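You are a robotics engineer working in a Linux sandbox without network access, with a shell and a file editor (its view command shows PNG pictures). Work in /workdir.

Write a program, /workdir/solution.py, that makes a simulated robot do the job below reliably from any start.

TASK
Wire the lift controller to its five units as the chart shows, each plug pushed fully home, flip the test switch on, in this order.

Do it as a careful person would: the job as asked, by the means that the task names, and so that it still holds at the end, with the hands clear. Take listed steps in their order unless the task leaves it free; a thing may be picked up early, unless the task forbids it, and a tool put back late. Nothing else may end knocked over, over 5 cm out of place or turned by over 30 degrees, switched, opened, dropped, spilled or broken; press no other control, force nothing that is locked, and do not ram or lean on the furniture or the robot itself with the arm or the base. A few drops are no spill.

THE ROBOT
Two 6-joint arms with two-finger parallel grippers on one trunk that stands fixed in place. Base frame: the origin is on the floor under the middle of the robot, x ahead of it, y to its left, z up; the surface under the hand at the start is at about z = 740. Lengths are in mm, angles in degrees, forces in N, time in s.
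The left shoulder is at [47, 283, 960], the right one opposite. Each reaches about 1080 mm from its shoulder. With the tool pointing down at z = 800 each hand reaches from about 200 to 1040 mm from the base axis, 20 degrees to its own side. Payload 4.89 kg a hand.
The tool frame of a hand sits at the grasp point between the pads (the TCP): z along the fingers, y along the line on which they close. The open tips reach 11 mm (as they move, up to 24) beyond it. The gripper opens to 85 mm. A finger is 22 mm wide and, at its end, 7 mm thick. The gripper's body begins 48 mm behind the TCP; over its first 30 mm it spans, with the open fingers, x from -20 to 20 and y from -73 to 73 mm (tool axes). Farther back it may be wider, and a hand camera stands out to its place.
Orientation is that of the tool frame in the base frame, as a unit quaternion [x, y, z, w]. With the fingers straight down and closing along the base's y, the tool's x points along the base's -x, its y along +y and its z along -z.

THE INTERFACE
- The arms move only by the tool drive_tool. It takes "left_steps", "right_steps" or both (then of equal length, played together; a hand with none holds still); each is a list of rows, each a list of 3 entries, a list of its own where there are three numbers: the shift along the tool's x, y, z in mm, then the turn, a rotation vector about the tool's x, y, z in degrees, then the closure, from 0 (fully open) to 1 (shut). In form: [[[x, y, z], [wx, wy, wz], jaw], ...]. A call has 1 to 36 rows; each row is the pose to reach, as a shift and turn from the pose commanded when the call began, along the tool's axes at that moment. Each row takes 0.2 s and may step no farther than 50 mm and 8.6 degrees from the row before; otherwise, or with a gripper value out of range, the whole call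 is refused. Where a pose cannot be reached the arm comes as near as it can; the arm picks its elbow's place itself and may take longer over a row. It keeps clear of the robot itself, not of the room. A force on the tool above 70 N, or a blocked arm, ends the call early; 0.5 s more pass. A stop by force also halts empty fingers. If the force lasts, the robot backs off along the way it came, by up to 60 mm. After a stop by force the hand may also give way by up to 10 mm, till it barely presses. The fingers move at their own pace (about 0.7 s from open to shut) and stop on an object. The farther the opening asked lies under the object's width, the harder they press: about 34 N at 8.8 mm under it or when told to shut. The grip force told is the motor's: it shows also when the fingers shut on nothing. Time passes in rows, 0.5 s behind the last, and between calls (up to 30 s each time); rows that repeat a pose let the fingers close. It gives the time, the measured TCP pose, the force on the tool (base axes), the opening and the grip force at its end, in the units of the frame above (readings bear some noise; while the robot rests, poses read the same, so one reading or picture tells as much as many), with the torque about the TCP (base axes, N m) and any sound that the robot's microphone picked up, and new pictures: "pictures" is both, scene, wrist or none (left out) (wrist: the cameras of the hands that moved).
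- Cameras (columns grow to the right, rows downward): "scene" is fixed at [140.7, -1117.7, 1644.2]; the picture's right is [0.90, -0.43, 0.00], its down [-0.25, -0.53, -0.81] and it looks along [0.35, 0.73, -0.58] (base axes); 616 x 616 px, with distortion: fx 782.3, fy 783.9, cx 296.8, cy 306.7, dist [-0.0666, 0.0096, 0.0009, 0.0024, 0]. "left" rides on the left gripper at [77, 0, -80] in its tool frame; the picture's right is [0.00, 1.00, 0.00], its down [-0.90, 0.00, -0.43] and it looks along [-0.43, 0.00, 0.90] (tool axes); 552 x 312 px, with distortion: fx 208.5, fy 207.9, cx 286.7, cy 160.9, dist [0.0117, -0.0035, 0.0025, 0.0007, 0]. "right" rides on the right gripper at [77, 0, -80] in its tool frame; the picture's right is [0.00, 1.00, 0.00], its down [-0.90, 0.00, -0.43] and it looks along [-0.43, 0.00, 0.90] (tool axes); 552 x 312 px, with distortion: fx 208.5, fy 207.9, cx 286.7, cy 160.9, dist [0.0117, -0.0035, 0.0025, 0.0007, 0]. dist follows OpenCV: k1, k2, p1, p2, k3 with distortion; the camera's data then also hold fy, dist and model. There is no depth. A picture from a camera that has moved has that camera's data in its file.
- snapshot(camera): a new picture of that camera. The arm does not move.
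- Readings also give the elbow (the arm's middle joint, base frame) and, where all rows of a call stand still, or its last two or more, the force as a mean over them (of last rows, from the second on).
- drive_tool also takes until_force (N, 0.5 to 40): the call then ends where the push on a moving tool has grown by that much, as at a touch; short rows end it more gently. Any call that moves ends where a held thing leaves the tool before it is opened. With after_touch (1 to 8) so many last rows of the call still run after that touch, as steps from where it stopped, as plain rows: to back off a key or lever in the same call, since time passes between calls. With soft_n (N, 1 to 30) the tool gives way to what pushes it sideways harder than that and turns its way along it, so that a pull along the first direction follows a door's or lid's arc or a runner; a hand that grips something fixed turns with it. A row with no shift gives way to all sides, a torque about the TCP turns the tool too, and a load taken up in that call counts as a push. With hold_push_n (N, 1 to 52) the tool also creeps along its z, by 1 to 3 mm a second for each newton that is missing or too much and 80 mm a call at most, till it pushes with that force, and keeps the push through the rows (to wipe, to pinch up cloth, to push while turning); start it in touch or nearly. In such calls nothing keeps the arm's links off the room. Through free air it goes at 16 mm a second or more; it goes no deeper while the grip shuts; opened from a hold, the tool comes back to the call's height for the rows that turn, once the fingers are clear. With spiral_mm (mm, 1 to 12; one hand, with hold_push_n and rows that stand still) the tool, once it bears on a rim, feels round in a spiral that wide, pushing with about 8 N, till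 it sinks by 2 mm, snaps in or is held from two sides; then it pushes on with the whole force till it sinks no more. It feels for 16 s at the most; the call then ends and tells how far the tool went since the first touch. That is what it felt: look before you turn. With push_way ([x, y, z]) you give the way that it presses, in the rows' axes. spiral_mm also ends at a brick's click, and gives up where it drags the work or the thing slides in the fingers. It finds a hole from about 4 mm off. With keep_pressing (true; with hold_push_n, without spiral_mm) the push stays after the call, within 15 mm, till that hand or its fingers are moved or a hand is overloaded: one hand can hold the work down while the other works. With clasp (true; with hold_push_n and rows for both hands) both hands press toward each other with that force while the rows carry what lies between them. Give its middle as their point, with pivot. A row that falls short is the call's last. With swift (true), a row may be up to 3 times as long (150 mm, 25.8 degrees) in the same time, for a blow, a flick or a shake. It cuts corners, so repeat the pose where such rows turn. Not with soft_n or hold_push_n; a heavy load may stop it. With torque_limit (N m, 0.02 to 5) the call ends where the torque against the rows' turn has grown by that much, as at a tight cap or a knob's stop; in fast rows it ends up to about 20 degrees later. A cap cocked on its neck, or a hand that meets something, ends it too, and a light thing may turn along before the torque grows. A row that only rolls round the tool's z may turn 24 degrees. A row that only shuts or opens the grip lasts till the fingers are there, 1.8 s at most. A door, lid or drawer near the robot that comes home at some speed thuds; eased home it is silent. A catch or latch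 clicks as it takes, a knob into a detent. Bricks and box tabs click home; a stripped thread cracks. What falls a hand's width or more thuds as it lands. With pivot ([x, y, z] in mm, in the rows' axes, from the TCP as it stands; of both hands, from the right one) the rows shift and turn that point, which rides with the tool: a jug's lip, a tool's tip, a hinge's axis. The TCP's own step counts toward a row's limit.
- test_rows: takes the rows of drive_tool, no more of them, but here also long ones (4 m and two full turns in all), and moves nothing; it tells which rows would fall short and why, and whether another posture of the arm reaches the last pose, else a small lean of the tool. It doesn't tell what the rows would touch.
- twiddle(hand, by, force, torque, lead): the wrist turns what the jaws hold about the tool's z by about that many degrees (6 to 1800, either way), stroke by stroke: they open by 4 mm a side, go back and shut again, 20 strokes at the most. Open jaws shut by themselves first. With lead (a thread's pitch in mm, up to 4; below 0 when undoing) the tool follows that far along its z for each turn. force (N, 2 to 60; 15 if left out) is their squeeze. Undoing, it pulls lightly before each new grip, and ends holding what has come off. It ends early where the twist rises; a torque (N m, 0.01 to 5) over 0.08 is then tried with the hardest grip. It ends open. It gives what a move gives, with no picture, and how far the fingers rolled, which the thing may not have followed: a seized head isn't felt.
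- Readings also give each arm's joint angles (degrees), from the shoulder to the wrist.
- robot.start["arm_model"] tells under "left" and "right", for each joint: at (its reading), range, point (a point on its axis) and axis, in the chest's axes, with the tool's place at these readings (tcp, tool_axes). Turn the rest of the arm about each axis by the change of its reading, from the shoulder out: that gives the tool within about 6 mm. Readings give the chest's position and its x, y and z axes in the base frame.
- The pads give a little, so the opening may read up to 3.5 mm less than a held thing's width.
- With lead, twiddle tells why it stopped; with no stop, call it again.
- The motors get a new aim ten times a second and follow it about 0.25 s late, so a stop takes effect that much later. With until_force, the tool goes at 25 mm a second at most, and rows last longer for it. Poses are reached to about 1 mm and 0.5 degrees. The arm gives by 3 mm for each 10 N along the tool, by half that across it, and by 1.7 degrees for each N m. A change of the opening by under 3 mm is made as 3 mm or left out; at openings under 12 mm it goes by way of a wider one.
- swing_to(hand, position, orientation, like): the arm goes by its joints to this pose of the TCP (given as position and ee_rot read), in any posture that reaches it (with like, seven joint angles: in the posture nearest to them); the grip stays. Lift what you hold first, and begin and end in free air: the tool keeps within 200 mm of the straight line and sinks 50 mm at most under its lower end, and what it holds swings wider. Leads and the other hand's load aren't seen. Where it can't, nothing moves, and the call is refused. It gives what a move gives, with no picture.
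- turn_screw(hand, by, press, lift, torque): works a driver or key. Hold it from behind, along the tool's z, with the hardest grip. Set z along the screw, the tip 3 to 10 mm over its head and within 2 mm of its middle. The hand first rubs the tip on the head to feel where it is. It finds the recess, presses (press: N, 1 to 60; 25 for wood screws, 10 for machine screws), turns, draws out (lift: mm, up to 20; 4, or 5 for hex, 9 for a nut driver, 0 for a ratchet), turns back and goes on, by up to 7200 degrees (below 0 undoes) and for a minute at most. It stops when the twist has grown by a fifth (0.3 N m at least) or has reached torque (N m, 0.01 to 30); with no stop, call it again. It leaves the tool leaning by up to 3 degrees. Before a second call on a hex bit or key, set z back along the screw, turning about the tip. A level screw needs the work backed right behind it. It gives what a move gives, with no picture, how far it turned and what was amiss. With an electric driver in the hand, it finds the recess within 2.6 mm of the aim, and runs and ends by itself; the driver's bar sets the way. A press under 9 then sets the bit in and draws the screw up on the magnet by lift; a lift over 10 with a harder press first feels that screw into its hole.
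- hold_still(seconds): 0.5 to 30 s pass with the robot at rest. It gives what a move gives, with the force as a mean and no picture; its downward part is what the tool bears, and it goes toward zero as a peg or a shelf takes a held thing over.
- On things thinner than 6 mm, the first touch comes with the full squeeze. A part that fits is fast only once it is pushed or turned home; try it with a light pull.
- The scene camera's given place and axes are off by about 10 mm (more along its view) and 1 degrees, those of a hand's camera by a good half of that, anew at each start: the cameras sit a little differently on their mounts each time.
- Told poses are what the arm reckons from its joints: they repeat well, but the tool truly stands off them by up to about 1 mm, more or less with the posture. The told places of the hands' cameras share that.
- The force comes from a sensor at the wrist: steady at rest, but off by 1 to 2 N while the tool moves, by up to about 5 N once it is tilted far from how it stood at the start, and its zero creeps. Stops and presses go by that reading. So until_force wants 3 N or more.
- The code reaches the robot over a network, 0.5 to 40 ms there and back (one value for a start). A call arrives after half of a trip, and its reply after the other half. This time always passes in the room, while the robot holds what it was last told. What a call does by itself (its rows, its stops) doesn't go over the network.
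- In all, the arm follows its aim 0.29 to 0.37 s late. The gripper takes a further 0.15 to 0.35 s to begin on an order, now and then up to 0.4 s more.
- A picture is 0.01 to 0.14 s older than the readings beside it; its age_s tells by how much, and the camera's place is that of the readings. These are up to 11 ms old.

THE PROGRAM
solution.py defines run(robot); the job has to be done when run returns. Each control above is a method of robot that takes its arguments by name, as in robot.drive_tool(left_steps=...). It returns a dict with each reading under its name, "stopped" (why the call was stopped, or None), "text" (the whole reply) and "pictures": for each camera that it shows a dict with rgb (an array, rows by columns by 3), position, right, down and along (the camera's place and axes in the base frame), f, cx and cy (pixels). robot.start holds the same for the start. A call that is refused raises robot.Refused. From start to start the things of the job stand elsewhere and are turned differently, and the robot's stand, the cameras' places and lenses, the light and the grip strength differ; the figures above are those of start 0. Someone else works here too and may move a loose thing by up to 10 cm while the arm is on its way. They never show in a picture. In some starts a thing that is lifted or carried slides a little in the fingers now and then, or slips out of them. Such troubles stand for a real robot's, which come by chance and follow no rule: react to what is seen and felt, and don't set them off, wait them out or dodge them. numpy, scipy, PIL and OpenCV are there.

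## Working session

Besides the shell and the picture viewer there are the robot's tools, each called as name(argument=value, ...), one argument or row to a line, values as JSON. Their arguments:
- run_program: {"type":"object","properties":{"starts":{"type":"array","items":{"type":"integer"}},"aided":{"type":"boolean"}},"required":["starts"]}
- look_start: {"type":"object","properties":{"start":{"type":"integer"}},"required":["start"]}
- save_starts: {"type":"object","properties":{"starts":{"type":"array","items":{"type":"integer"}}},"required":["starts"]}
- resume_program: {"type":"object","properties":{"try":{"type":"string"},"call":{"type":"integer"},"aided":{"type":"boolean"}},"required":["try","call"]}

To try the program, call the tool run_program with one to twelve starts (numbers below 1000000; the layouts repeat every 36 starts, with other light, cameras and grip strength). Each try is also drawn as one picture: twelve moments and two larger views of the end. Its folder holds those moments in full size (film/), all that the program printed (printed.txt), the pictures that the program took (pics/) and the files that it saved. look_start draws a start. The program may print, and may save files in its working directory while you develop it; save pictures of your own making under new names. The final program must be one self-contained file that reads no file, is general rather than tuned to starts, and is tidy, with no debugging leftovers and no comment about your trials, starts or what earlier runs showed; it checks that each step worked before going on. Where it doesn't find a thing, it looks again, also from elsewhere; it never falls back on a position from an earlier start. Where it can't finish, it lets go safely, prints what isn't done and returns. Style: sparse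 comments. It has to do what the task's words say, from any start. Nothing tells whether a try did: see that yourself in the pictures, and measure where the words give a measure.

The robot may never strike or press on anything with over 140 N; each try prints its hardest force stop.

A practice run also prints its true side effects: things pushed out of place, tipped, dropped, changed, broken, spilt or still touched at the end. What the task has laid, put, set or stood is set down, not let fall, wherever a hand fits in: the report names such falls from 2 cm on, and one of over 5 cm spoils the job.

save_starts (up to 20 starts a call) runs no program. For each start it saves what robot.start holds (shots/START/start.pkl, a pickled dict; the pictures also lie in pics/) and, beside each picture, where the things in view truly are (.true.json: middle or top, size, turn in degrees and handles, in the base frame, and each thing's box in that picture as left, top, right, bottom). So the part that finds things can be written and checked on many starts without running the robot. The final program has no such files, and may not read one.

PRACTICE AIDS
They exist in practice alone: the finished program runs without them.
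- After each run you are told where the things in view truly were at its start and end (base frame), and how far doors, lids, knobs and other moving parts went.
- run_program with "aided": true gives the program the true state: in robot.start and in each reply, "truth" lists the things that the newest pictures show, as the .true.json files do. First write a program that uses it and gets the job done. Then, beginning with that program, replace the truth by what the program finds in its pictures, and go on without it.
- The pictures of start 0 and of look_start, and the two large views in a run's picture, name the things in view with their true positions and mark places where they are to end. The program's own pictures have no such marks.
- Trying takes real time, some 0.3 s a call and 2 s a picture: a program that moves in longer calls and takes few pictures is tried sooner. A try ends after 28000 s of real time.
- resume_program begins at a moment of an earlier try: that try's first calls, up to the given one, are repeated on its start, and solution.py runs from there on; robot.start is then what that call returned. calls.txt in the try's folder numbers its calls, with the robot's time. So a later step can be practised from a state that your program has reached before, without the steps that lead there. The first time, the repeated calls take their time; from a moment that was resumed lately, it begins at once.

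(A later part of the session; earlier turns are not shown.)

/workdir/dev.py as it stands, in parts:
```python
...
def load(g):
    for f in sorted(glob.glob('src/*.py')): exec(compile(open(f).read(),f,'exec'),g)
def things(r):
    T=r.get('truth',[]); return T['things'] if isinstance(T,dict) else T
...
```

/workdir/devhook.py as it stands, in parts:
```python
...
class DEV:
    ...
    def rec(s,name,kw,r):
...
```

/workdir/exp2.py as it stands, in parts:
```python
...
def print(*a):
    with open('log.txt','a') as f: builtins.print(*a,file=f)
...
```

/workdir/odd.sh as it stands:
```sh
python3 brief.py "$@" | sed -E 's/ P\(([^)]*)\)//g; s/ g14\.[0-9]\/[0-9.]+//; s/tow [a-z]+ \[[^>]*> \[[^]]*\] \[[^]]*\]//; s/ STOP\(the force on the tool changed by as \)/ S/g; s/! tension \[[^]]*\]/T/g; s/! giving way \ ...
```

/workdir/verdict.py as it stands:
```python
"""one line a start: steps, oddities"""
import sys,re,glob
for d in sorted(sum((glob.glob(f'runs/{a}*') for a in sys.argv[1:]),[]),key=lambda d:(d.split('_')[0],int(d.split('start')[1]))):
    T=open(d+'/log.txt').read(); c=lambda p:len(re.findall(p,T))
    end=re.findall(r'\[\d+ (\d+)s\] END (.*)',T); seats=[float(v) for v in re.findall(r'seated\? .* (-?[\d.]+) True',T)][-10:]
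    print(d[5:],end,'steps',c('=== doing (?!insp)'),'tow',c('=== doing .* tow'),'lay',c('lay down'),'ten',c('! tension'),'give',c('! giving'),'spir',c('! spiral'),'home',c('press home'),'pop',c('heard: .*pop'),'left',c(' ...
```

run_program(
  starts=[21,23,25,26,27,28,30,32,33,34,35,42],
  aided=true,
)

```text
start 21: the program ran to its end; ended at 705 s after 422 calls; force stops 0; side effects: none; picture: runs/018_start21/film.png
truly, at the start (base frame, mm): red lead middle [551.0, -55.0, 743.0]; red plug middle [563.0, 239.0, 747.0], turned 4.0 degrees; red plug middle [539.0, -348.0, 747.0], turned 0.0 degrees; blue lead middle [596.0, -34.0, 743.0]; blue plug middle [596.0, 260.0, 747.0], turned 8.0 degrees; blue plug middle [595.0, -327.0, 747.0], turned 2.0 degrees; green lead middle [653.0, 38.0, 743.0]; green plug middle [653.0, 331.0, 747.0], turned 29.0 degrees; green plug middle [651.0, -256.0, 747.0], turned 117.0 degrees; orange lead middle [732.0, -56.0, 743.0]; orange plug middle [691.0, -347.0, 748.0], turned 53.0 degrees; orange plug middle [786.0, 231.0, 748.0], turned 161.0 degrees; purple lead middle [757.0, 96.0, 747.0]; purple plug middle [768.0, -195.0, 747.0], turned 12.0 degrees; purple plug middle [749.0, 389.0, 747.0], turned -166.0 degrees; test switch middle [865.0, -75.0, 833.0], turned to 0.0 degrees (shut 0.0, open 90.0)
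truly, at the end (base frame, mm): red lead middle [673.0, -191.0, 758.0]; red plug middle [798.0, -45.0, 784.0], turned -86.0 degrees; red plug middle [799.0, -375.0, 785.0], turned 102.0 degrees; blue lead middle [701.0, -86.0, 766.0]; blue plug middle [799.0, 45.0, 785.0], turned -76.0 degrees; blue plug middle [798.0, -285.0, 785.0], turned -108.0 degrees; green lead middle [693.0, -66.0, 763.0]; green plug middle [799.0, -90.0, 785.0], turned -89.0 degrees; green plug middle [798.0, -194.0, 784.0], turned -107.0 degrees; orange lead middle [672.0, 73.0, 761.0]; orange plug middle [799.0, 0.0, 785.0], turned -90.0 degrees; orange plug middle [798.0, 214.0, 785.0], turned 90.0 degrees; purple lead middle [673.0, 183.0, 760.0]; purple plug middle [799.0, 90.0, 785.0], turned 90.0 degrees; purple plug middle [799.0, 345.0, 785.0], turned 90.0 degrees; test switch middle [865.0, -76.0, 833.0], turned to 90.0 degrees (shut 0.0, open 90.0)
truly, parts that move: test switch turns from 0 (shut) to 90 (open) degrees: 0 at the start, 0 to 90 on the way, 90 at the end
All five leads are in and the test switch is on.

start 23: the program ran to its end; ended at 800 s after 463 calls; force stops 0; side effects: none; picture: runs/018_start23/film.png
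truly, at the start (base frame, mm): red lead middle [522.0, -68.0, 744.0]; red plug middle [656.0, 144.0, 748.0], turned 105.0 degrees; red plug middle [527.0, -353.0, 747.0], turned 4.0 degrees; blue lead middle [553.0, 30.0, 745.0]; blue plug middle [541.0, 323.0, 747.0], turned 0.0 degrees; blue plug middle [557.0, -263.0, 747.0], turned 178.0 degrees; green lead middle [601.0, 105.0, 743.0]; green plug middle [607.0, 399.0, 747.0], turned 25.0 degrees; green plug middle [594.0, -189.0, 747.0], turned 135.0 degrees; orange lead middle [737.0, 169.0, 743.0]; orange plug middle [733.0, -125.0, 747.0], turned 81.0 degrees; orange plug middle [739.0, 463.0, 747.0], turned 2.0 degrees; purple lead middle [695.0, 49.0, 743.0]; purple plug middle [665.0, -243.0, 747.0], turned 76.0 degrees; purple plug middle [724.0, 341.0, 747.0], turned -3.0 degrees; test switch middle [815.0, -25.0, 833.0], turned to 0.0 degrees (shut 0.0, open 90.0)
truly, at the end (base frame, mm): red lead middle [637.0, -123.0, 757.0]; red plug middle [749.0, 5.0, 785.0], turned -89.0 degrees; red plug middle [748.0, -325.0, 785.0], turned 94.0 degrees; blue lead middle [619.0, -84.0, 759.0]; blue plug middle [749.0, 95.0, 785.0], turned 115.0 degrees; blue plug middle [749.0, -235.0, 785.0], turned 87.0 degrees; green lead middle [631.0, -75.0, 761.0]; green plug middle [749.0, -40.0, 785.0], turned 90.0 degrees; green plug middle [749.0, -145.0, 785.0], turned 91.0 degrees; orange lead middle [626.0, 164.0, 760.0]; orange plug middle [749.0, 50.0, 785.0], turned -88.0 degrees; orange plug middle [749.0, 265.0, 785.0], turned 90.0 degrees; purple lead middle [668.0, 183.0, 764.0]; purple plug middle [749.0, 139.0, 785.0], turned 82.0 degrees; test switch middle [815.0, -26.0, 833.0], turned to 90.0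 degrees (shut 0.0, open 90.0)
truly, parts that move: test switch turns from 0 (shut) to 90 (open) degrees: 0 at the start, 0 to 90 on the way, 90 at the end
All five leads are in and the test switch is on.

start 25: the program ran to its end; ended at 839 s after 488 calls; force stops 0; side effects: none; picture: runs/018_start25/film.png
truly, at the start (base frame, mm): red lead middle [609.0, -123.0, 743.0]; red plug middle [557.0, 166.0, 747.0], turned 17.0 degrees; red plug middle [661.0, -412.0, 747.0], turned 13.0 degrees; blue lead middle [570.0, -37.0, 743.0]; blue plug middle [534.0, 254.0, 747.0], turned 15.0 degrees; blue plug middle [604.0, -329.0, 747.0], turned 9.0 degrees; green lead middle [783.0, -98.0, 744.0]; green plug middle [725.0, 187.0, 748.0], turned -158.0 degrees; green plug middle [809.0, -389.0, 747.0], turned 8.0 degrees; orange lead middle [762.0, 28.0, 743.0]; orange plug middle [748.0, -262.0, 747.0], turned -175.0 degrees; orange plug middle [786.0, 320.0, 747.0], turned -2.0 degrees; purple lead middle [754.0, 136.0, 744.0]; purple plug middle [803.0, -148.0, 747.0], turned 17.0 degrees; purple plug middle [725.0, 426.0, 747.0], turned -176.0 degrees; test switch middle [865.0, -25.0, 833.0], turned to 0.0 degrees (shut 0.0, open 90.0)
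truly, at the end (base frame, mm): red lead middle [720.0, -100.0, 766.0]; red plug middle [798.0, 6.0, 785.0], turned -80.0 degrees; blue lead middle [668.0, -74.0, 763.0]; blue plug middle [799.0, 95.0, 785.0], turned -92.0 degrees; blue plug middle [798.0, -235.0, 785.0], turned 104.0 degrees; green lead middle [725.0, -28.0, 764.0]; green plug middle [799.0, -40.0, 785.0], turned -96.0 degrees; green plug middle [799.0, -145.0, 785.0], turned -95.0 degrees; orange lead middle [658.0, 148.0, 762.0]; orange plug middle [799.0, 50.0, 785.0], turned -96.0 degrees; orange plug middle [799.0, 265.0, 785.0], turned -91.0 degrees; purple lead middle [663.0, 285.0, 760.0]; purple plug middle [799.0, 140.0, 785.0], turned 92.0 degrees; purple plug middle [799.0, 395.0, 785.0], turned 79.0 degrees; test switch middle [865.0, -26.0, 833.0], turned to 90.0 degrees (shut 0.0, open 90.0)
truly, parts that move: test switch turns from 0 (shut) to 90 (open) degrees: 0 at the start, 0 to 90 on the way, 90 at the end
All five leads are in and the test switch is on.

start 26: the program ran to its end; ended at 601 s after 381 calls; force stops 0; side effects: none; picture: runs/018_start26/film.png
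truly, at the start (base frame, mm): red lead middle [540.0, -4.0, 743.0]; red plug middle [597.0, 284.0, 747.0], turned 138.0 degrees; red plug middle [481.0, -292.0, 747.0], turned -9.0 degrees; blue lead middle [611.0, -189.0, 743.0]; blue plug middle [618.0, 103.0, 747.0], turned -11.0 degrees; blue plug middle [639.0, -481.0, 747.0], turned 7.0 degrees; green lead middle [666.0, -122.0, 745.0]; green plug middle [749.0, 160.0, 748.0], turned -26.0 degrees; green plug middle [612.0, -409.0, 748.0], turned 179.0 degrees; orange lead middle [658.0, -58.0, 743.0]; orange plug middle [673.0, -350.0, 747.0], turned 1.0 degrees; orange plug middle [644.0, 234.0, 747.0], turned 5.0 degrees; purple lead middle [710.0, 16.0, 743.0]; purple plug middle [697.0, -278.0, 747.0], turned 170.0 degrees; purple plug middle [722.0, 309.0, 747.0], turned -1.0 degrees; test switch middle [815.0, -125.0, 833.0], turned to 0.0 degrees (shut 0.0, open 90.0)
truly, at the end (base frame, mm): red lead middle [619.0, -264.0, 758.0]; red plug middle [749.0, -95.0, 785.0], turned -87.0 degrees; red plug middle [749.0, -425.0, 785.0], turned 101.0 degrees; blue lead middle [617.0, -170.0, 760.0]; blue plug middle [749.0, -5.0, 785.0], turned -87.0 degrees; blue plug middle [749.0, -335.0, 785.0], turned -93.0 degrees; green lead middle [612.0, -144.0, 765.0]; green plug middle [749.0, -140.0, 785.0], turned -89.0 degrees; green plug middle [749.0, -245.0, 785.0], turned -88.0 degrees; orange lead middle [647.0, 22.0, 764.0]; orange plug middle [749.0, -50.0, 785.0], turned 91.0 degrees; orange plug middle [749.0, 165.0, 785.0], turned -97.0 degrees; purple lead middle [655.0, 119.0, 761.0]; purple plug middle [749.0, 40.0, 785.0], turned -88.0 degrees; purple plug middle [748.0, 295.0, 785.0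], turned 84.0 degrees; test switch middle [815.0, -125.0, 833.0], turned to 90.0 degrees (shut 0.0, open 90.0)
truly, parts that move: test switch turns from 0 (shut) to 90 (open) degrees: 0 at the start, 0 to 90 on the way, 90 at the end
All five leads are in and the test switch is on.

start 27: the program ran to its end; ended at 639 s after 388 calls; force stops 0; side effects: none; picture: runs/018_start27/film.png
truly, at the start (base frame, mm): red lead middle [581.0, -199.0, 743.0]; red plug middle [530.0, 90.0, 747.0], turned 16.0 degrees; red plug middle [632.0, -489.0, 747.0], turned 13.0 degrees; blue lead middle [655.0, -160.0, 744.0]; blue plug middle [606.0, 128.0, 747.0], turned 178.0 degrees; blue plug middle [723.0, -444.0, 747.0], turned 7.0 degrees; green lead middle [677.0, -132.0, 744.0]; green plug middle [679.0, 159.0, 747.0], turned -177.0 degrees; green plug middle [668.0, -423.0, 747.0], turned 0.0 degrees; orange lead middle [654.0, -12.0, 745.0]; orange plug middle [685.0, -300.0, 749.0], turned -156.0 degrees; orange plug middle [644.0, 279.0, 747.0], turned 3.0 degrees; purple lead middle [723.0, 46.0, 743.0]; purple plug middle [752.0, -247.0, 747.0], turned 87.0 degrees; purple plug middle [693.0, 338.0, 747.0], turned 8.0 degrees; test switch middle [865.0, -125.0, 833.0], turned to 0.0 degrees (shut 0.0, open 90.0)
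truly, at the end (base frame, mm): red lead middle [703.0, -228.0, 760.0]; red plug middle [799.0, -95.0, 785.0], turned -88.0 degrees; red plug middle [798.0, -425.0, 785.0], turned 102.0 degrees; blue lead middle [683.0, -159.0, 760.0]; blue plug middle [799.0, -5.0, 785.0], turned -88.0 degrees; blue plug middle [799.0, -335.0, 785.0], turned 96.0 degrees; green lead middle [697.0, -140.0, 771.0]; green plug middle [799.0, -140.0, 785.0], turned 90.0 degrees; green plug middle [798.0, -244.0, 785.0], turned 97.0 degrees; orange lead middle [681.0, 17.0, 757.0]; orange plug middle [799.0, -51.0, 785.0], turned -90.0 degrees; orange plug middle [799.0, 165.0, 785.0], turned -89.0 degrees; purple lead middle [672.0, 132.0, 758.0]; purple plug middle [799.0, 40.0, 785.0], turned -91.0 degrees; purple plug middle [799.0, 295.0, 785.0], turned -72.0 degrees; test switch middle [865.0, -126.0, 833.0], turned to 90.0 degrees (shut 0.0, open 90.0)
truly, parts that move: test switch turns from 0 (shut) to 90 (open) degrees: 0 at the start, 0 to 90 on the way, 90 at the end
All five leads are in and the test switch is on.

start 28: the program ran to its end; ended at 1199 s after 691 calls; force stops 0; side effects: none; picture: runs/018_start28/film.png
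truly, at the start (base frame, mm): red lead middle [551.0, -9.0, 743.0]; red plug middle [562.0, 284.0, 747.0], turned 4.0 degrees; red plug middle [539.0, -303.0, 747.0], turned 0.0 degrees; blue lead middle [600.0, 84.0, 743.0]; blue plug middle [591.0, 377.0, 747.0], turned 10.0 degrees; blue plug middle [609.0, -210.0, 747.0], turned 4.0 degrees; green lead middle [678.0, 28.0, 743.0]; green plug middle [676.0, 321.0, 747.0], turned -176.0 degrees; green plug middle [704.0, -261.0, 747.0], turned 8.0 degrees; orange lead middle [767.0, 38.0, 743.0]; orange plug middle [765.0, -256.0, 747.0], turned 85.0 degrees; orange plug middle [767.0, 331.0, 747.0], turned 2.0 degrees; purple lead middle [728.0, 113.0, 745.0]; purple plug middle [675.0, -174.0, 747.0], turned 163.0 degrees; purple plug middle [733.0, 405.0, 747.0], turned -6.0 degrees; test switch middle [865.0, 25.0, 833.0], turned to 0.0 degrees (shut 0.0, open 90.0)
truly, at the end (base frame, mm): red lead middle [702.0, -54.0, 763.0]; red plug middle [798.0, 56.0, 785.0], turned -91.0 degrees; red plug middle [798.0, -274.0, 785.0], turned 106.0 degrees; blue lead middle [668.0, -18.0, 759.0]; blue plug middle [799.0, 145.0, 785.0], turned -29.0 degrees; blue plug middle [799.0, -185.0, 785.0], turned -91.0 degrees; green lead middle [662.0, -62.0, 764.0]; green plug middle [799.0, 10.0, 785.0], turned 90.0 degrees; green plug middle [799.0, -95.0, 785.0], turned 90.0 degrees; orange lead middle [666.0, 177.0, 756.0]; orange plug middle [799.0, 100.0, 784.0], turned 105.0 degrees; orange plug middle [799.0, 315.0, 784.0], turned 79.0 degrees; purple lead middle [690.0, 319.0, 759.0]; purple plug middle [798.0, 190.0, 786.0], turned -88.0 degrees; purple plug middle [798.0, 446.0, 784.0], turned -90.0 degrees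; test switch middle [865.0, 25.0, 833.0], turned to 90.0 degrees (shut 0.0, open 90.0)
truly, parts that move: test switch turns from 0 (shut) to 90 (open) degrees: 0 at the start, 0 to 90 on the way, 90 at the end
All five leads are in and the test switch is on.

start 30: the program ran to its end; ended at 642 s after 395 calls; force stops 0; side effects: none; picture: runs/018_start30/film.png
truly, at the start (base frame, mm): red lead middle [496.0, -51.0, 743.0]; red plug middle [483.0, 242.0, 747.0], turned 9.0 degrees; red plug middle [508.0, -345.0, 747.0], turned 5.0 degrees; blue lead middle [658.0, -89.0, 743.0]; blue plug middle [682.0, 204.0, 747.0], turned 173.0 degrees; blue plug middle [642.0, -382.0, 747.0], turned -2.0 degrees; green lead middle [697.0, -169.0, 743.0]; green plug middle [715.0, 124.0, 747.0], turned 25.0 degrees; green plug middle [677.0, -462.0, 747.0], turned 113.0 degrees; orange lead middle [578.0, -16.0, 743.0]; orange plug middle [620.0, -307.0, 747.0], turned -170.0 degrees; orange plug middle [531.0, 274.0, 747.0], turned 10.0 degrees; purple lead middle [650.0, 58.0, 743.0]; purple plug middle [635.0, -235.0, 747.0], turned 179.0 degrees; purple plug middle [671.0, 350.0, 747.0], turned -4.0 degrees; test switch middle [815.0, -75.0, 833.0], turned to 0.0 degrees (shut 0.0, open 90.0)
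truly, at the end (base frame, mm): red lead middle [630.0, -184.0, 758.0]; red plug middle [749.0, -45.0, 785.0], turned -90.0 degrees; red plug middle [748.0, -375.0, 785.0], turned 102.0 degrees; blue lead middle [642.0, -69.0, 758.0]; blue plug middle [749.0, 45.0, 785.0], turned -81.0 degrees; blue plug middle [748.0, -284.0, 785.0], turned 89.0 degrees; green lead middle [684.0, -177.0, 763.0]; green plug middle [749.0, -90.0, 785.0], turned -90.0 degrees; green plug middle [749.0, -195.0, 785.0], turned 76.0 degrees; orange lead middle [610.0, 78.0, 759.0]; orange plug middle [749.0, 0.0, 785.0], turned -92.0 degrees; orange plug middle [749.0, 215.0, 785.0], turned -77.0 degrees; purple lead middle [610.0, 201.0, 756.0]; purple plug middle [749.0, 90.0, 785.0], turned -92.0 degrees; purple plug middle [749.0, 345.0, 785.0], turned -86.0 degrees; test switch middle [815.0, -76.0, 833.0], turned to 90.0 degrees (shut 0.0, open 90.0)
truly, parts that move: test switch turns from 0 (shut) to 90 (open) degrees: 0 at the start, 0 to 90 on the way, 90 at the end
All five leads are in and the test switch is on.

start 32: the program ran to its end; ended at 644 s after 397 calls; force stops 0; side effects: none; picture: runs/018_start32/film.png
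truly, at the start (base frame, mm): red lead middle [546.0, 18.0, 743.0]; red plug middle [527.0, 311.0, 747.0], turned 10.0 degrees; red plug middle [563.0, -275.0, 747.0], turned 6.0 degrees; blue lead middle [680.0, 108.0, 743.0]; blue plug middle [699.0, 401.0, 747.0], turned 4.0 degrees; blue plug middle [659.0, -185.0, 747.0], turned -2.0 degrees; green lead middle [787.0, -185.0, 743.0]; green plug middle [794.0, 109.0, 747.0], turned 179.0 degrees; green plug middle [779.0, -478.0, 747.0], turned -1.0 degrees; orange lead middle [734.0, -71.0, 744.0]; orange plug middle [693.0, -355.0, 747.0], turned -178.0 degrees; orange plug middle [776.0, 213.0, 747.0], turned 3.0 degrees; purple lead middle [748.0, 70.0, 743.0]; purple plug middle [703.0, -216.0, 747.0], turned 154.0 degrees; purple plug middle [738.0, 363.0, 747.0], turned 5.0 degrees; test switch middle [865.0, -75.0, 833.0], turned to 0.0 degrees (shut 0.0, open 90.0)
truly, at the end (base frame, mm): red lead middle [699.0, -166.0, 762.0]; red plug middle [799.0, -45.0, 785.0], turned -88.0 degrees; red plug middle [798.0, -375.0, 785.0], turned 97.0 degrees; blue lead middle [667.0, -125.0, 756.0]; blue plug middle [799.0, 45.0, 785.0], turned -87.0 degrees; blue plug middle [799.0, -285.0, 785.0], turned 100.0 degrees; green lead middle [714.0, -126.0, 761.0]; green plug middle [798.0, -90.0, 785.0], turned -92.0 degrees; green plug middle [799.0, -196.0, 785.0], turned 89.0 degrees; orange lead middle [654.0, 99.0, 759.0]; orange plug middle [799.0, 0.0, 785.0], turned -92.0 degrees; orange plug middle [799.0, 215.0, 785.0], turned -87.0 degrees; purple lead middle [707.0, 147.0, 761.0]; purple plug middle [799.0, 90.0, 785.0], turned -90.0 degrees; purple plug middle [799.0, 344.0, 785.0], turned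 -83.0 degrees; test switch middle [865.0, -76.0, 833.0], turned to 90.0 degrees (shut 0.0, open 90.0)
truly, parts that move: test switch turns from 0 (shut) to 90 (open) degrees: 0 at the start, 0 to 90 on the way, 90 at the end
All five leads are in and the test switch is on.

start 33: the program ran to its end; ended at 728 s after 440 calls; force stops 0; side effects: none; picture: runs/018_start33/film.png
truly, at the start (base frame, mm): red lead middle [488.0, -44.0, 743.0]; red plug middle [485.0, 250.0, 747.0], turned 5.0 degrees; red plug middle [510.0, -337.0, 747.0], turned 9.0 degrees; blue lead middle [529.0, -186.0, 743.0]; blue plug middle [471.0, 100.0, 747.0], turned -161.0 degrees; blue plug middle [570.0, -477.0, 747.0], turned 9.0 degrees; green lead middle [645.0, -112.0, 744.0]; green plug middle [574.0, 173.0, 747.0], turned 13.0 degrees; green plug middle [703.0, -401.0, 747.0], turned -170.0 degrees; orange lead middle [614.0, 26.0, 743.0]; orange plug middle [614.0, -265.0, 747.0], turned -177.0 degrees; orange plug middle [619.0, 317.0, 747.0], turned 2.0 degrees; purple lead middle [713.0, 100.0, 743.0]; purple plug middle [676.0, -191.0, 747.0], turned 169.0 degrees; purple plug middle [731.0, 393.0, 747.0], turned -6.0 degrees; test switch middle [815.0, -125.0, 833.0], turned to 0.0 degrees (shut 0.0, open 90.0)
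truly, at the end (base frame, mm): red lead middle [656.0, -263.0, 761.0]; red plug middle [749.0, -95.0, 785.0], turned -95.0 degrees; blue lead middle [641.0, -205.0, 761.0]; blue plug middle [748.0, -5.0, 786.0], turned 91.0 degrees; blue plug middle [749.0, -335.0, 785.0], turned 93.0 degrees; green lead middle [610.0, -162.0, 756.0]; green plug middle [749.0, -140.0, 785.0], turned 26.0 degrees; green plug middle [749.0, -245.0, 785.0], turned 98.0 degrees; orange lead middle [625.0, 25.0, 761.0]; orange plug middle [749.0, -50.0, 785.0], turned -93.0 degrees; orange plug middle [749.0, 165.0, 785.0], turned -44.0 degrees; purple lead middle [633.0, 121.0, 756.0]; purple plug middle [749.0, 40.0, 785.0], turned -89.0 degrees; purple plug middle [749.0, 295.0, 785.0], turned -87.0 degrees; test switch middle [815.0, -126.0, 833.0], turned to 90.0 degrees (shut 0.0, open 90.0)
truly, parts that move: test switch turns from 0 (shut) to 90 (open) degrees: 0 at the start, 0 to 90 on the way, 90 at the end
All five leads are in and the test switch is on.

start 34: the program ran to its end; ended at 661 s after 409 calls; force stops 0; side effects: none; picture: runs/018_start34/film.png
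truly, at the start (base frame, mm): red lead middle [545.0, 50.0, 743.0]; red plug middle [586.0, 333.0, 747.0], turned 32.0 degrees; red plug middle [498.0, -231.0, 747.0], turned 11.0 degrees; blue lead middle [540.0, -60.0, 746.0]; blue plug middle [540.0, 234.0, 747.0], turned 3.0 degrees; blue plug middle [504.0, -350.0, 747.0], turned 170.0 degrees; green lead middle [644.0, -121.0, 743.0]; green plug middle [616.0, 172.0, 747.0], turned -175.0 degrees; green plug middle [671.0, -414.0, 747.0], turned 4.0 degrees; orange lead middle [672.0, -22.0, 743.0]; orange plug middle [704.0, -315.0, 748.0], turned -176.0 degrees; orange plug middle [648.0, 271.0, 747.0], turned 1.0 degrees; purple lead middle [711.0, -65.0, 743.0]; purple plug middle [716.0, -358.0, 748.0], turned 3.0 degrees; purple plug middle [709.0, 229.0, 748.0], turned 170.0 degrees; test switch middle [815.0, -75.0, 833.0], turned to 0.0 degrees (shut 0.0, open 90.0)
truly, at the end (base frame, mm): red lead middle [616.0, -216.0, 760.0]; red plug middle [749.0, -45.0, 785.0], turned -80.0 degrees; blue lead middle [619.0, -107.0, 762.0]; blue plug middle [749.0, 45.0, 785.0], turned -90.0 degrees; blue plug middle [749.0, -285.0, 785.0], turned -89.0 degrees; green lead middle [598.0, -139.0, 759.0]; green plug middle [749.0, -90.0, 784.0], turned -85.0 degrees; green plug middle [749.0, -195.0, 785.0], turned -96.0 degrees; orange lead middle [647.0, 61.0, 763.0]; orange plug middle [749.0, 0.0, 785.0], turned 91.0 degrees; orange plug middle [749.0, 214.0, 785.0], turned 113.0 degrees; purple lead middle [636.0, 151.0, 763.0]; purple plug middle [749.0, 89.0, 785.0], turned -87.0 degrees; purple plug middle [748.0, 343.0, 785.0], turned 93.0 degrees; test switch middle [815.0, -76.0, 833.0], turned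 to 90.0 degrees (shut 0.0, open 90.0)
truly, parts that move: test switch turns from 0 (shut) to 90 (open) degrees: 0 at the start, 0 to 90 on the way, 90 at the end
All five leads are in and the test switch is on.

start 35: the program ran to its end; ended at 618 s after 381 calls; force stops 0; side effects: none; picture: runs/018_start35/film.png
truly, at the start (base frame, mm): red lead middle [498.0, -4.0, 743.0]; red plug middle [501.0, 290.0, 747.0], turned 5.0 degrees; red plug middle [493.0, -298.0, 747.0], turned 2.0 degrees; blue lead middle [553.0, -17.0, 743.0]; blue plug middle [543.0, 276.0, 747.0], turned 10.0 degrees; blue plug middle [562.0, -311.0, 747.0], turned 4.0 degrees; green lead middle [613.0, -79.0, 743.0]; green plug middle [620.0, 215.0, 747.0], turned 27.0 degrees; green plug middle [604.0, -372.0, 747.0], turned 115.0 degrees; orange lead middle [708.0, 162.0, 743.0]; orange plug middle [708.0, -132.0, 747.0], turned 82.0 degrees; orange plug middle [707.0, 456.0, 747.0], turned 2.0 degrees; purple lead middle [689.0, 13.0, 743.0]; purple plug middle [716.0, -280.0, 747.0], turned 87.0 degrees; purple plug middle [661.0, 305.0, 747.0], turned 8.0 degrees; test switch middle [815.0, -75.0, 833.0], turned to 0.0 degrees (shut 0.0, open 90.0)
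truly, at the end (base frame, mm): red lead middle [618.0, -219.0, 758.0]; red plug middle [749.0, -45.0, 784.0], turned -82.0 degrees; red plug middle [749.0, -375.0, 785.0], turned 97.0 degrees; blue lead middle [619.0, -117.0, 759.0]; blue plug middle [749.0, 45.0, 785.0], turned -72.0 degrees; blue plug middle [749.0, -285.0, 785.0], turned -93.0 degrees; green lead middle [619.0, -92.0, 760.0]; green plug middle [749.0, -90.0, 785.0], turned -85.0 degrees; green plug middle [749.0, -195.0, 785.0], turned -97.0 degrees; orange lead middle [626.0, 119.0, 757.0]; orange plug middle [749.0, 0.0, 785.0], turned -99.0 degrees; orange plug middle [749.0, 215.0, 785.0], turned -89.0 degrees; purple lead middle [651.0, 147.0, 761.0]; purple plug middle [749.0, 90.0, 785.0], turned 91.0 degrees; purple plug middle [749.0, 345.0, 785.0], turned -90.0 degrees; test switch middle [815.0, -75.0, 833.0], turned to 90.0 degrees (shut 0.0, open 90.0)
truly, parts that move: test switch turns from 0 (shut) to 90 (open) degrees: 0 at the start, 0 to 90 on the way, 90 at the end
All five leads are in and the test switch is on.

start 42: the program ran to its end; ended at 623 s after 378 calls; force stops 0; side effects: none; picture: runs/018_start42/film.png
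truly, at the start (base frame, mm): red lead middle [608.0, -183.0, 743.0]; red plug middle [566.0, 106.0, 747.0], turned 0.0 degrees; red plug middle [652.0, -473.0, 747.0], turned 176.0 degrees; blue lead middle [602.0, 14.0, 744.0]; blue plug middle [603.0, 304.0, 747.0], turned 3.0 degrees; blue plug middle [508.0, -253.0, 747.0], turned 139.0 degrees; green lead middle [706.0, -117.0, 743.0]; green plug middle [635.0, 165.0, 747.0], turned 3.0 degrees; green plug middle [778.0, -401.0, 747.0], turned -168.0 degrees; orange lead middle [724.0, 83.0, 744.0]; orange plug middle [661.0, -202.0, 747.0], turned 170.0 degrees; orange plug middle [791.0, 367.0, 747.0], turned -11.0 degrees; purple lead middle [716.0, 55.0, 745.0]; purple plug middle [716.0, -238.0, 747.0], turned 176.0 degrees; purple plug middle [709.0, 350.0, 747.0], turned -4.0 degrees; test switch middle [865.0, -125.0, 833.0], turned to 0.0 degrees (shut 0.0, open 90.0)
truly, at the end (base frame, mm): red lead middle [668.0, -258.0, 762.0]; red plug middle [799.0, -95.0, 785.0], turned -88.0 degrees; blue lead middle [667.0, -183.0, 769.0]; blue plug middle [799.0, -5.0, 785.0], turned -92.0 degrees; blue plug middle [799.0, -335.0, 785.0], turned 87.0 degrees; green lead middle [735.0, -139.0, 769.0]; green plug middle [799.0, -140.0, 785.0], turned -152.0 degrees; green plug middle [799.0, -245.0, 785.0], turned -90.0 degrees; orange lead middle [690.0, 10.0, 770.0]; orange plug middle [799.0, -50.0, 785.0], turned -96.0 degrees; orange plug middle [799.0, 165.0, 785.0], turned -87.0 degrees; purple lead middle [699.0, 102.0, 766.0]; purple plug middle [799.0, 39.0, 785.0], turned -89.0 degrees; purple plug middle [799.0, 295.0, 785.0], turned -90.0 degrees; test switch middle [865.0, -126.0, 833.0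], turned to 90.0 degrees (shut 0.0, open 90.0)
truly, parts that move: test switch turns from 0 (shut) to 90 (open) degrees: 0 at the start, 0 to 90 on the way, 90 at the end
All five leads are in and the test switch is on.
```

```bash
cd /workdir && cat > final_truth.py <<'EOF'
"""last seen true place of the plug at each socket"""
from dev import *
import sys
ys=np.array([90,345,45,-285,0,215,-45,-375,-90,-195]); cols='purple blue orange red green'.split()
for d in sorted(glob.glob(f'runs/{sys.argv[1]}*')):
    T=[]
    with open(d+'/rec.pkl','rb') as f:
        while True:
            try: r=pickle.load(f)
            except EOFError: break
            if r['kind']=='call' and r['reply'].get('pictures'): T.append((r['n'],things(r['reply'])))
    sw=[t for n,L in T for t in L if t['name']=='test switch']; X=sw[0]['pivot'][0]-50; Y=sw[0]['pivot'][1]+75; H={}
    for n,L in T:
        for t in L:
            if 'plug' in t['name']:
                c=np.array(t['centre']); k=int(np.argmin(abs(ys+Y-c[1])))
                if abs(c[0]-X+18)<8 and abs(c[2]-785)<4 and abs(ys[k]+Y-c[1])<4 and t['name'].startswith(cols[k//2]): H[k]=(c[0]-X+16,T[-1][0]-n)
    print(d[5:],len(H),'worst short',min(v[0] for v in H.values()),'oldest sighting (calls before end)',max(v[1] for v in H.values()),'switch',sw[-1]['now'])
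EOF
python3 final_truth.py 018; python3 verdict.py 018; bash odd.sh 018_start28
```

```text
018_start21 10 worst short -1.0 oldest sighting (calls before end) 0 switch 90.0
018_start23 10 worst short -1.0 oldest sighting (calls before end) 0 switch 90.0
018_start25 10 worst short -1.0 oldest sighting (calls before end) 0 switch 90.0
018_start26 10 worst short -1.0 oldest sighting (calls before end) 0 switch 90.0
018_start27 10 worst short -1.0 oldest sighting (calls before end) 0 switch 90.0
018_start28 10 worst short -1.0 oldest sighting (calls before end) 0 switch 90.0
018_start30 10 worst short -1.0 oldest sighting (calls before end) 0 switch 90.0
018_start32 10 worst short -1.0 oldest sighting (calls before end) 0 switch 90.0
018_start33 10 worst short -1.0 oldest sighting (calls before end) 0 switch 90.0
018_start34 10 worst short -1.0 oldest sighting (calls before end) 0 switch 90.0
018_start35 10 worst short 0.0 oldest sighting (calls before end) 0 switch 90.0
018_start42 10 worst short -1.0 oldest sighting (calls before end) 0 switch 90.0
018_start21 [('705', '[] True')] steps 13 tow 1 lay 1 ten 4 give 1 spir 1 home 1 pop 0 left 0 none 0 seat -2.2..0.2
018_start23 [('800', '[] True')] steps 17 tow 5 lay 2 ten 2 give 1 spir 0 home 0 pop 0 left 0 none 0 seat -1.0..-0.0
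018_start25 [('839', '[] True')] steps 18 tow 4 lay 2 ten 4 give 1 spir 0 home 0 pop 0 left 0 none 0 seat -1.0..0.6
018_start26 [('601', '[] True')] steps 11 tow 0 lay 1 ten 0 give 0 spir 0 home 0 pop 0 left 0 none 0 seat -1.6..0.6
018_start27 [('639', '[] True')] steps 12 tow 1 lay 0 ten 0 give 0 spir 0 home 0 pop 0 left 0 none 0 seat -0.6..0.4
018_start28 [('1199', '[] True')] steps 23 tow 2 lay 6 ten 9 give 1 spir 8 home 0 pop 0 left 0 none 0 seat -2.6..0.2
018_start30 [('642', '[] True')] steps 12 tow 1 lay 0 ten 3 give 1 spir 0 home 0 pop 0 left 0 none 0 seat -0.8..0.6
018_start32 [('644', '[] True')] steps 12 tow 0 lay 2 ten 0 give 0 spir 0 home 0 pop 0 left 0 none 0 seat -0.4..0.8
018_start33 [('728', '[] True')] steps 17 tow 4 lay 0 ten 0 give 0 spir 0 home 0 pop 0 left 0 none 0 seat -0.6..0.8
018_start34 [('661', '[] True')] steps 13 tow 1 lay 1 ten 5 give 0 spir 0 home 0 pop 0 left 0 none 0 seat -1.0..0.6
018_start35 [('618', '[] True')] steps 11 tow 0 lay 1 ten 0 give 0 spir 0 home 0 pop 0 left 0 none 0 seat -0.8..0.4
018_start42 [('622', '[] True')] steps 11 tow 1 lay 0 ten 0 give 0 spir 0 home 0 pop 0 left 0 none 0 seat -0.2..0.2
##### runs/018_start28
145 306s HORN green right plug: short 7.86 bite -1.27 ang -82,3,-0 g22.4/1.5
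154 325s port 5 green left plug: short 0.26 bite 6.33 ang 90,3,-0 e-0.2 T T T T T CARRYSTOP 14.8 [ 0.6  7.  -1.5] LAYDOWN
198 434s port 5 green left plug: short 2.96 bite 3.65 ang 141,3,0 e0.4 e1.6 ! spiral 6.61 [10.58 0.84 2.35] seat -8.2 LAYDOWN
225 509s port 1 purple left plug: short 3.86 bite 2.74 ang -83,3,0 e0.2 T T CARRYSTOP 14.8 [ 2.8 -7.8 -1.7] LAYDOWN T T CARRYSTOP 14.8 [ 5.7 -7.2 -2.1] G
244 559s HORN green right tow:  0.89 1.0
308 689s port 1 purple left tow:  0.92 -1.5
322 727s port 1 purple left plug: short 0.66 bite 5.95 ang 12,3,-0 e0.6 e0.6 ! spiral 7.24 [10.88 0.23 1.63] seat -7.8 seat None!
344 774s port 1 purple left plug: short -0.13 bite 3.54 ang 23,3,-9 e0.8 e0.4 ! spiral 7.0 [10.57 0.63 1.95] seat -7.6 LAYDOWN
371 840s port 1 purple left plug: short 0.26 bite 6.31 ang -71,3,0 e-0.4 e0.4 ! spiral 6.63 [10.41 0.63 2.43] seat -7.0 seat None!
393 895s port 1 purple left plug: short 0.47 bite 2.87 ang 23,3,-9 e-0.0 e-0.4 ! spiral 6.58 [ 9.59 -0.37 1.89] seat -7.8 LAYDOWN
419 955s port 1 purple left plug: short 0.06 bite 6.53 ang 13,3,-0 e0.2 e-0.0 ! spiral 5.63 [10.73 0.13 3.34] seat -6.4 seat None!
440 1002s port 1 purple left plug: short 0.87 bite 2.51 ang 26,3,-9 e1.0 e0.6 ! spiral 7.58 [11.35 -0.77 1.41] seat -7.8 LAYDOWN
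465 1064s port 1 purple left plug: short 0.06 bite 6.52 ang -71,3,0 e-0.6 e0.4 ! spiral 6.89 [ 9.96 -0.87 2.23] seat -7.6 seat None!
511 1154s inspection: seat -2.6 <click> turned [-45.38 12.48 -0.38] [0.4, 0.26, 0.31] END [] True (1199s)
```

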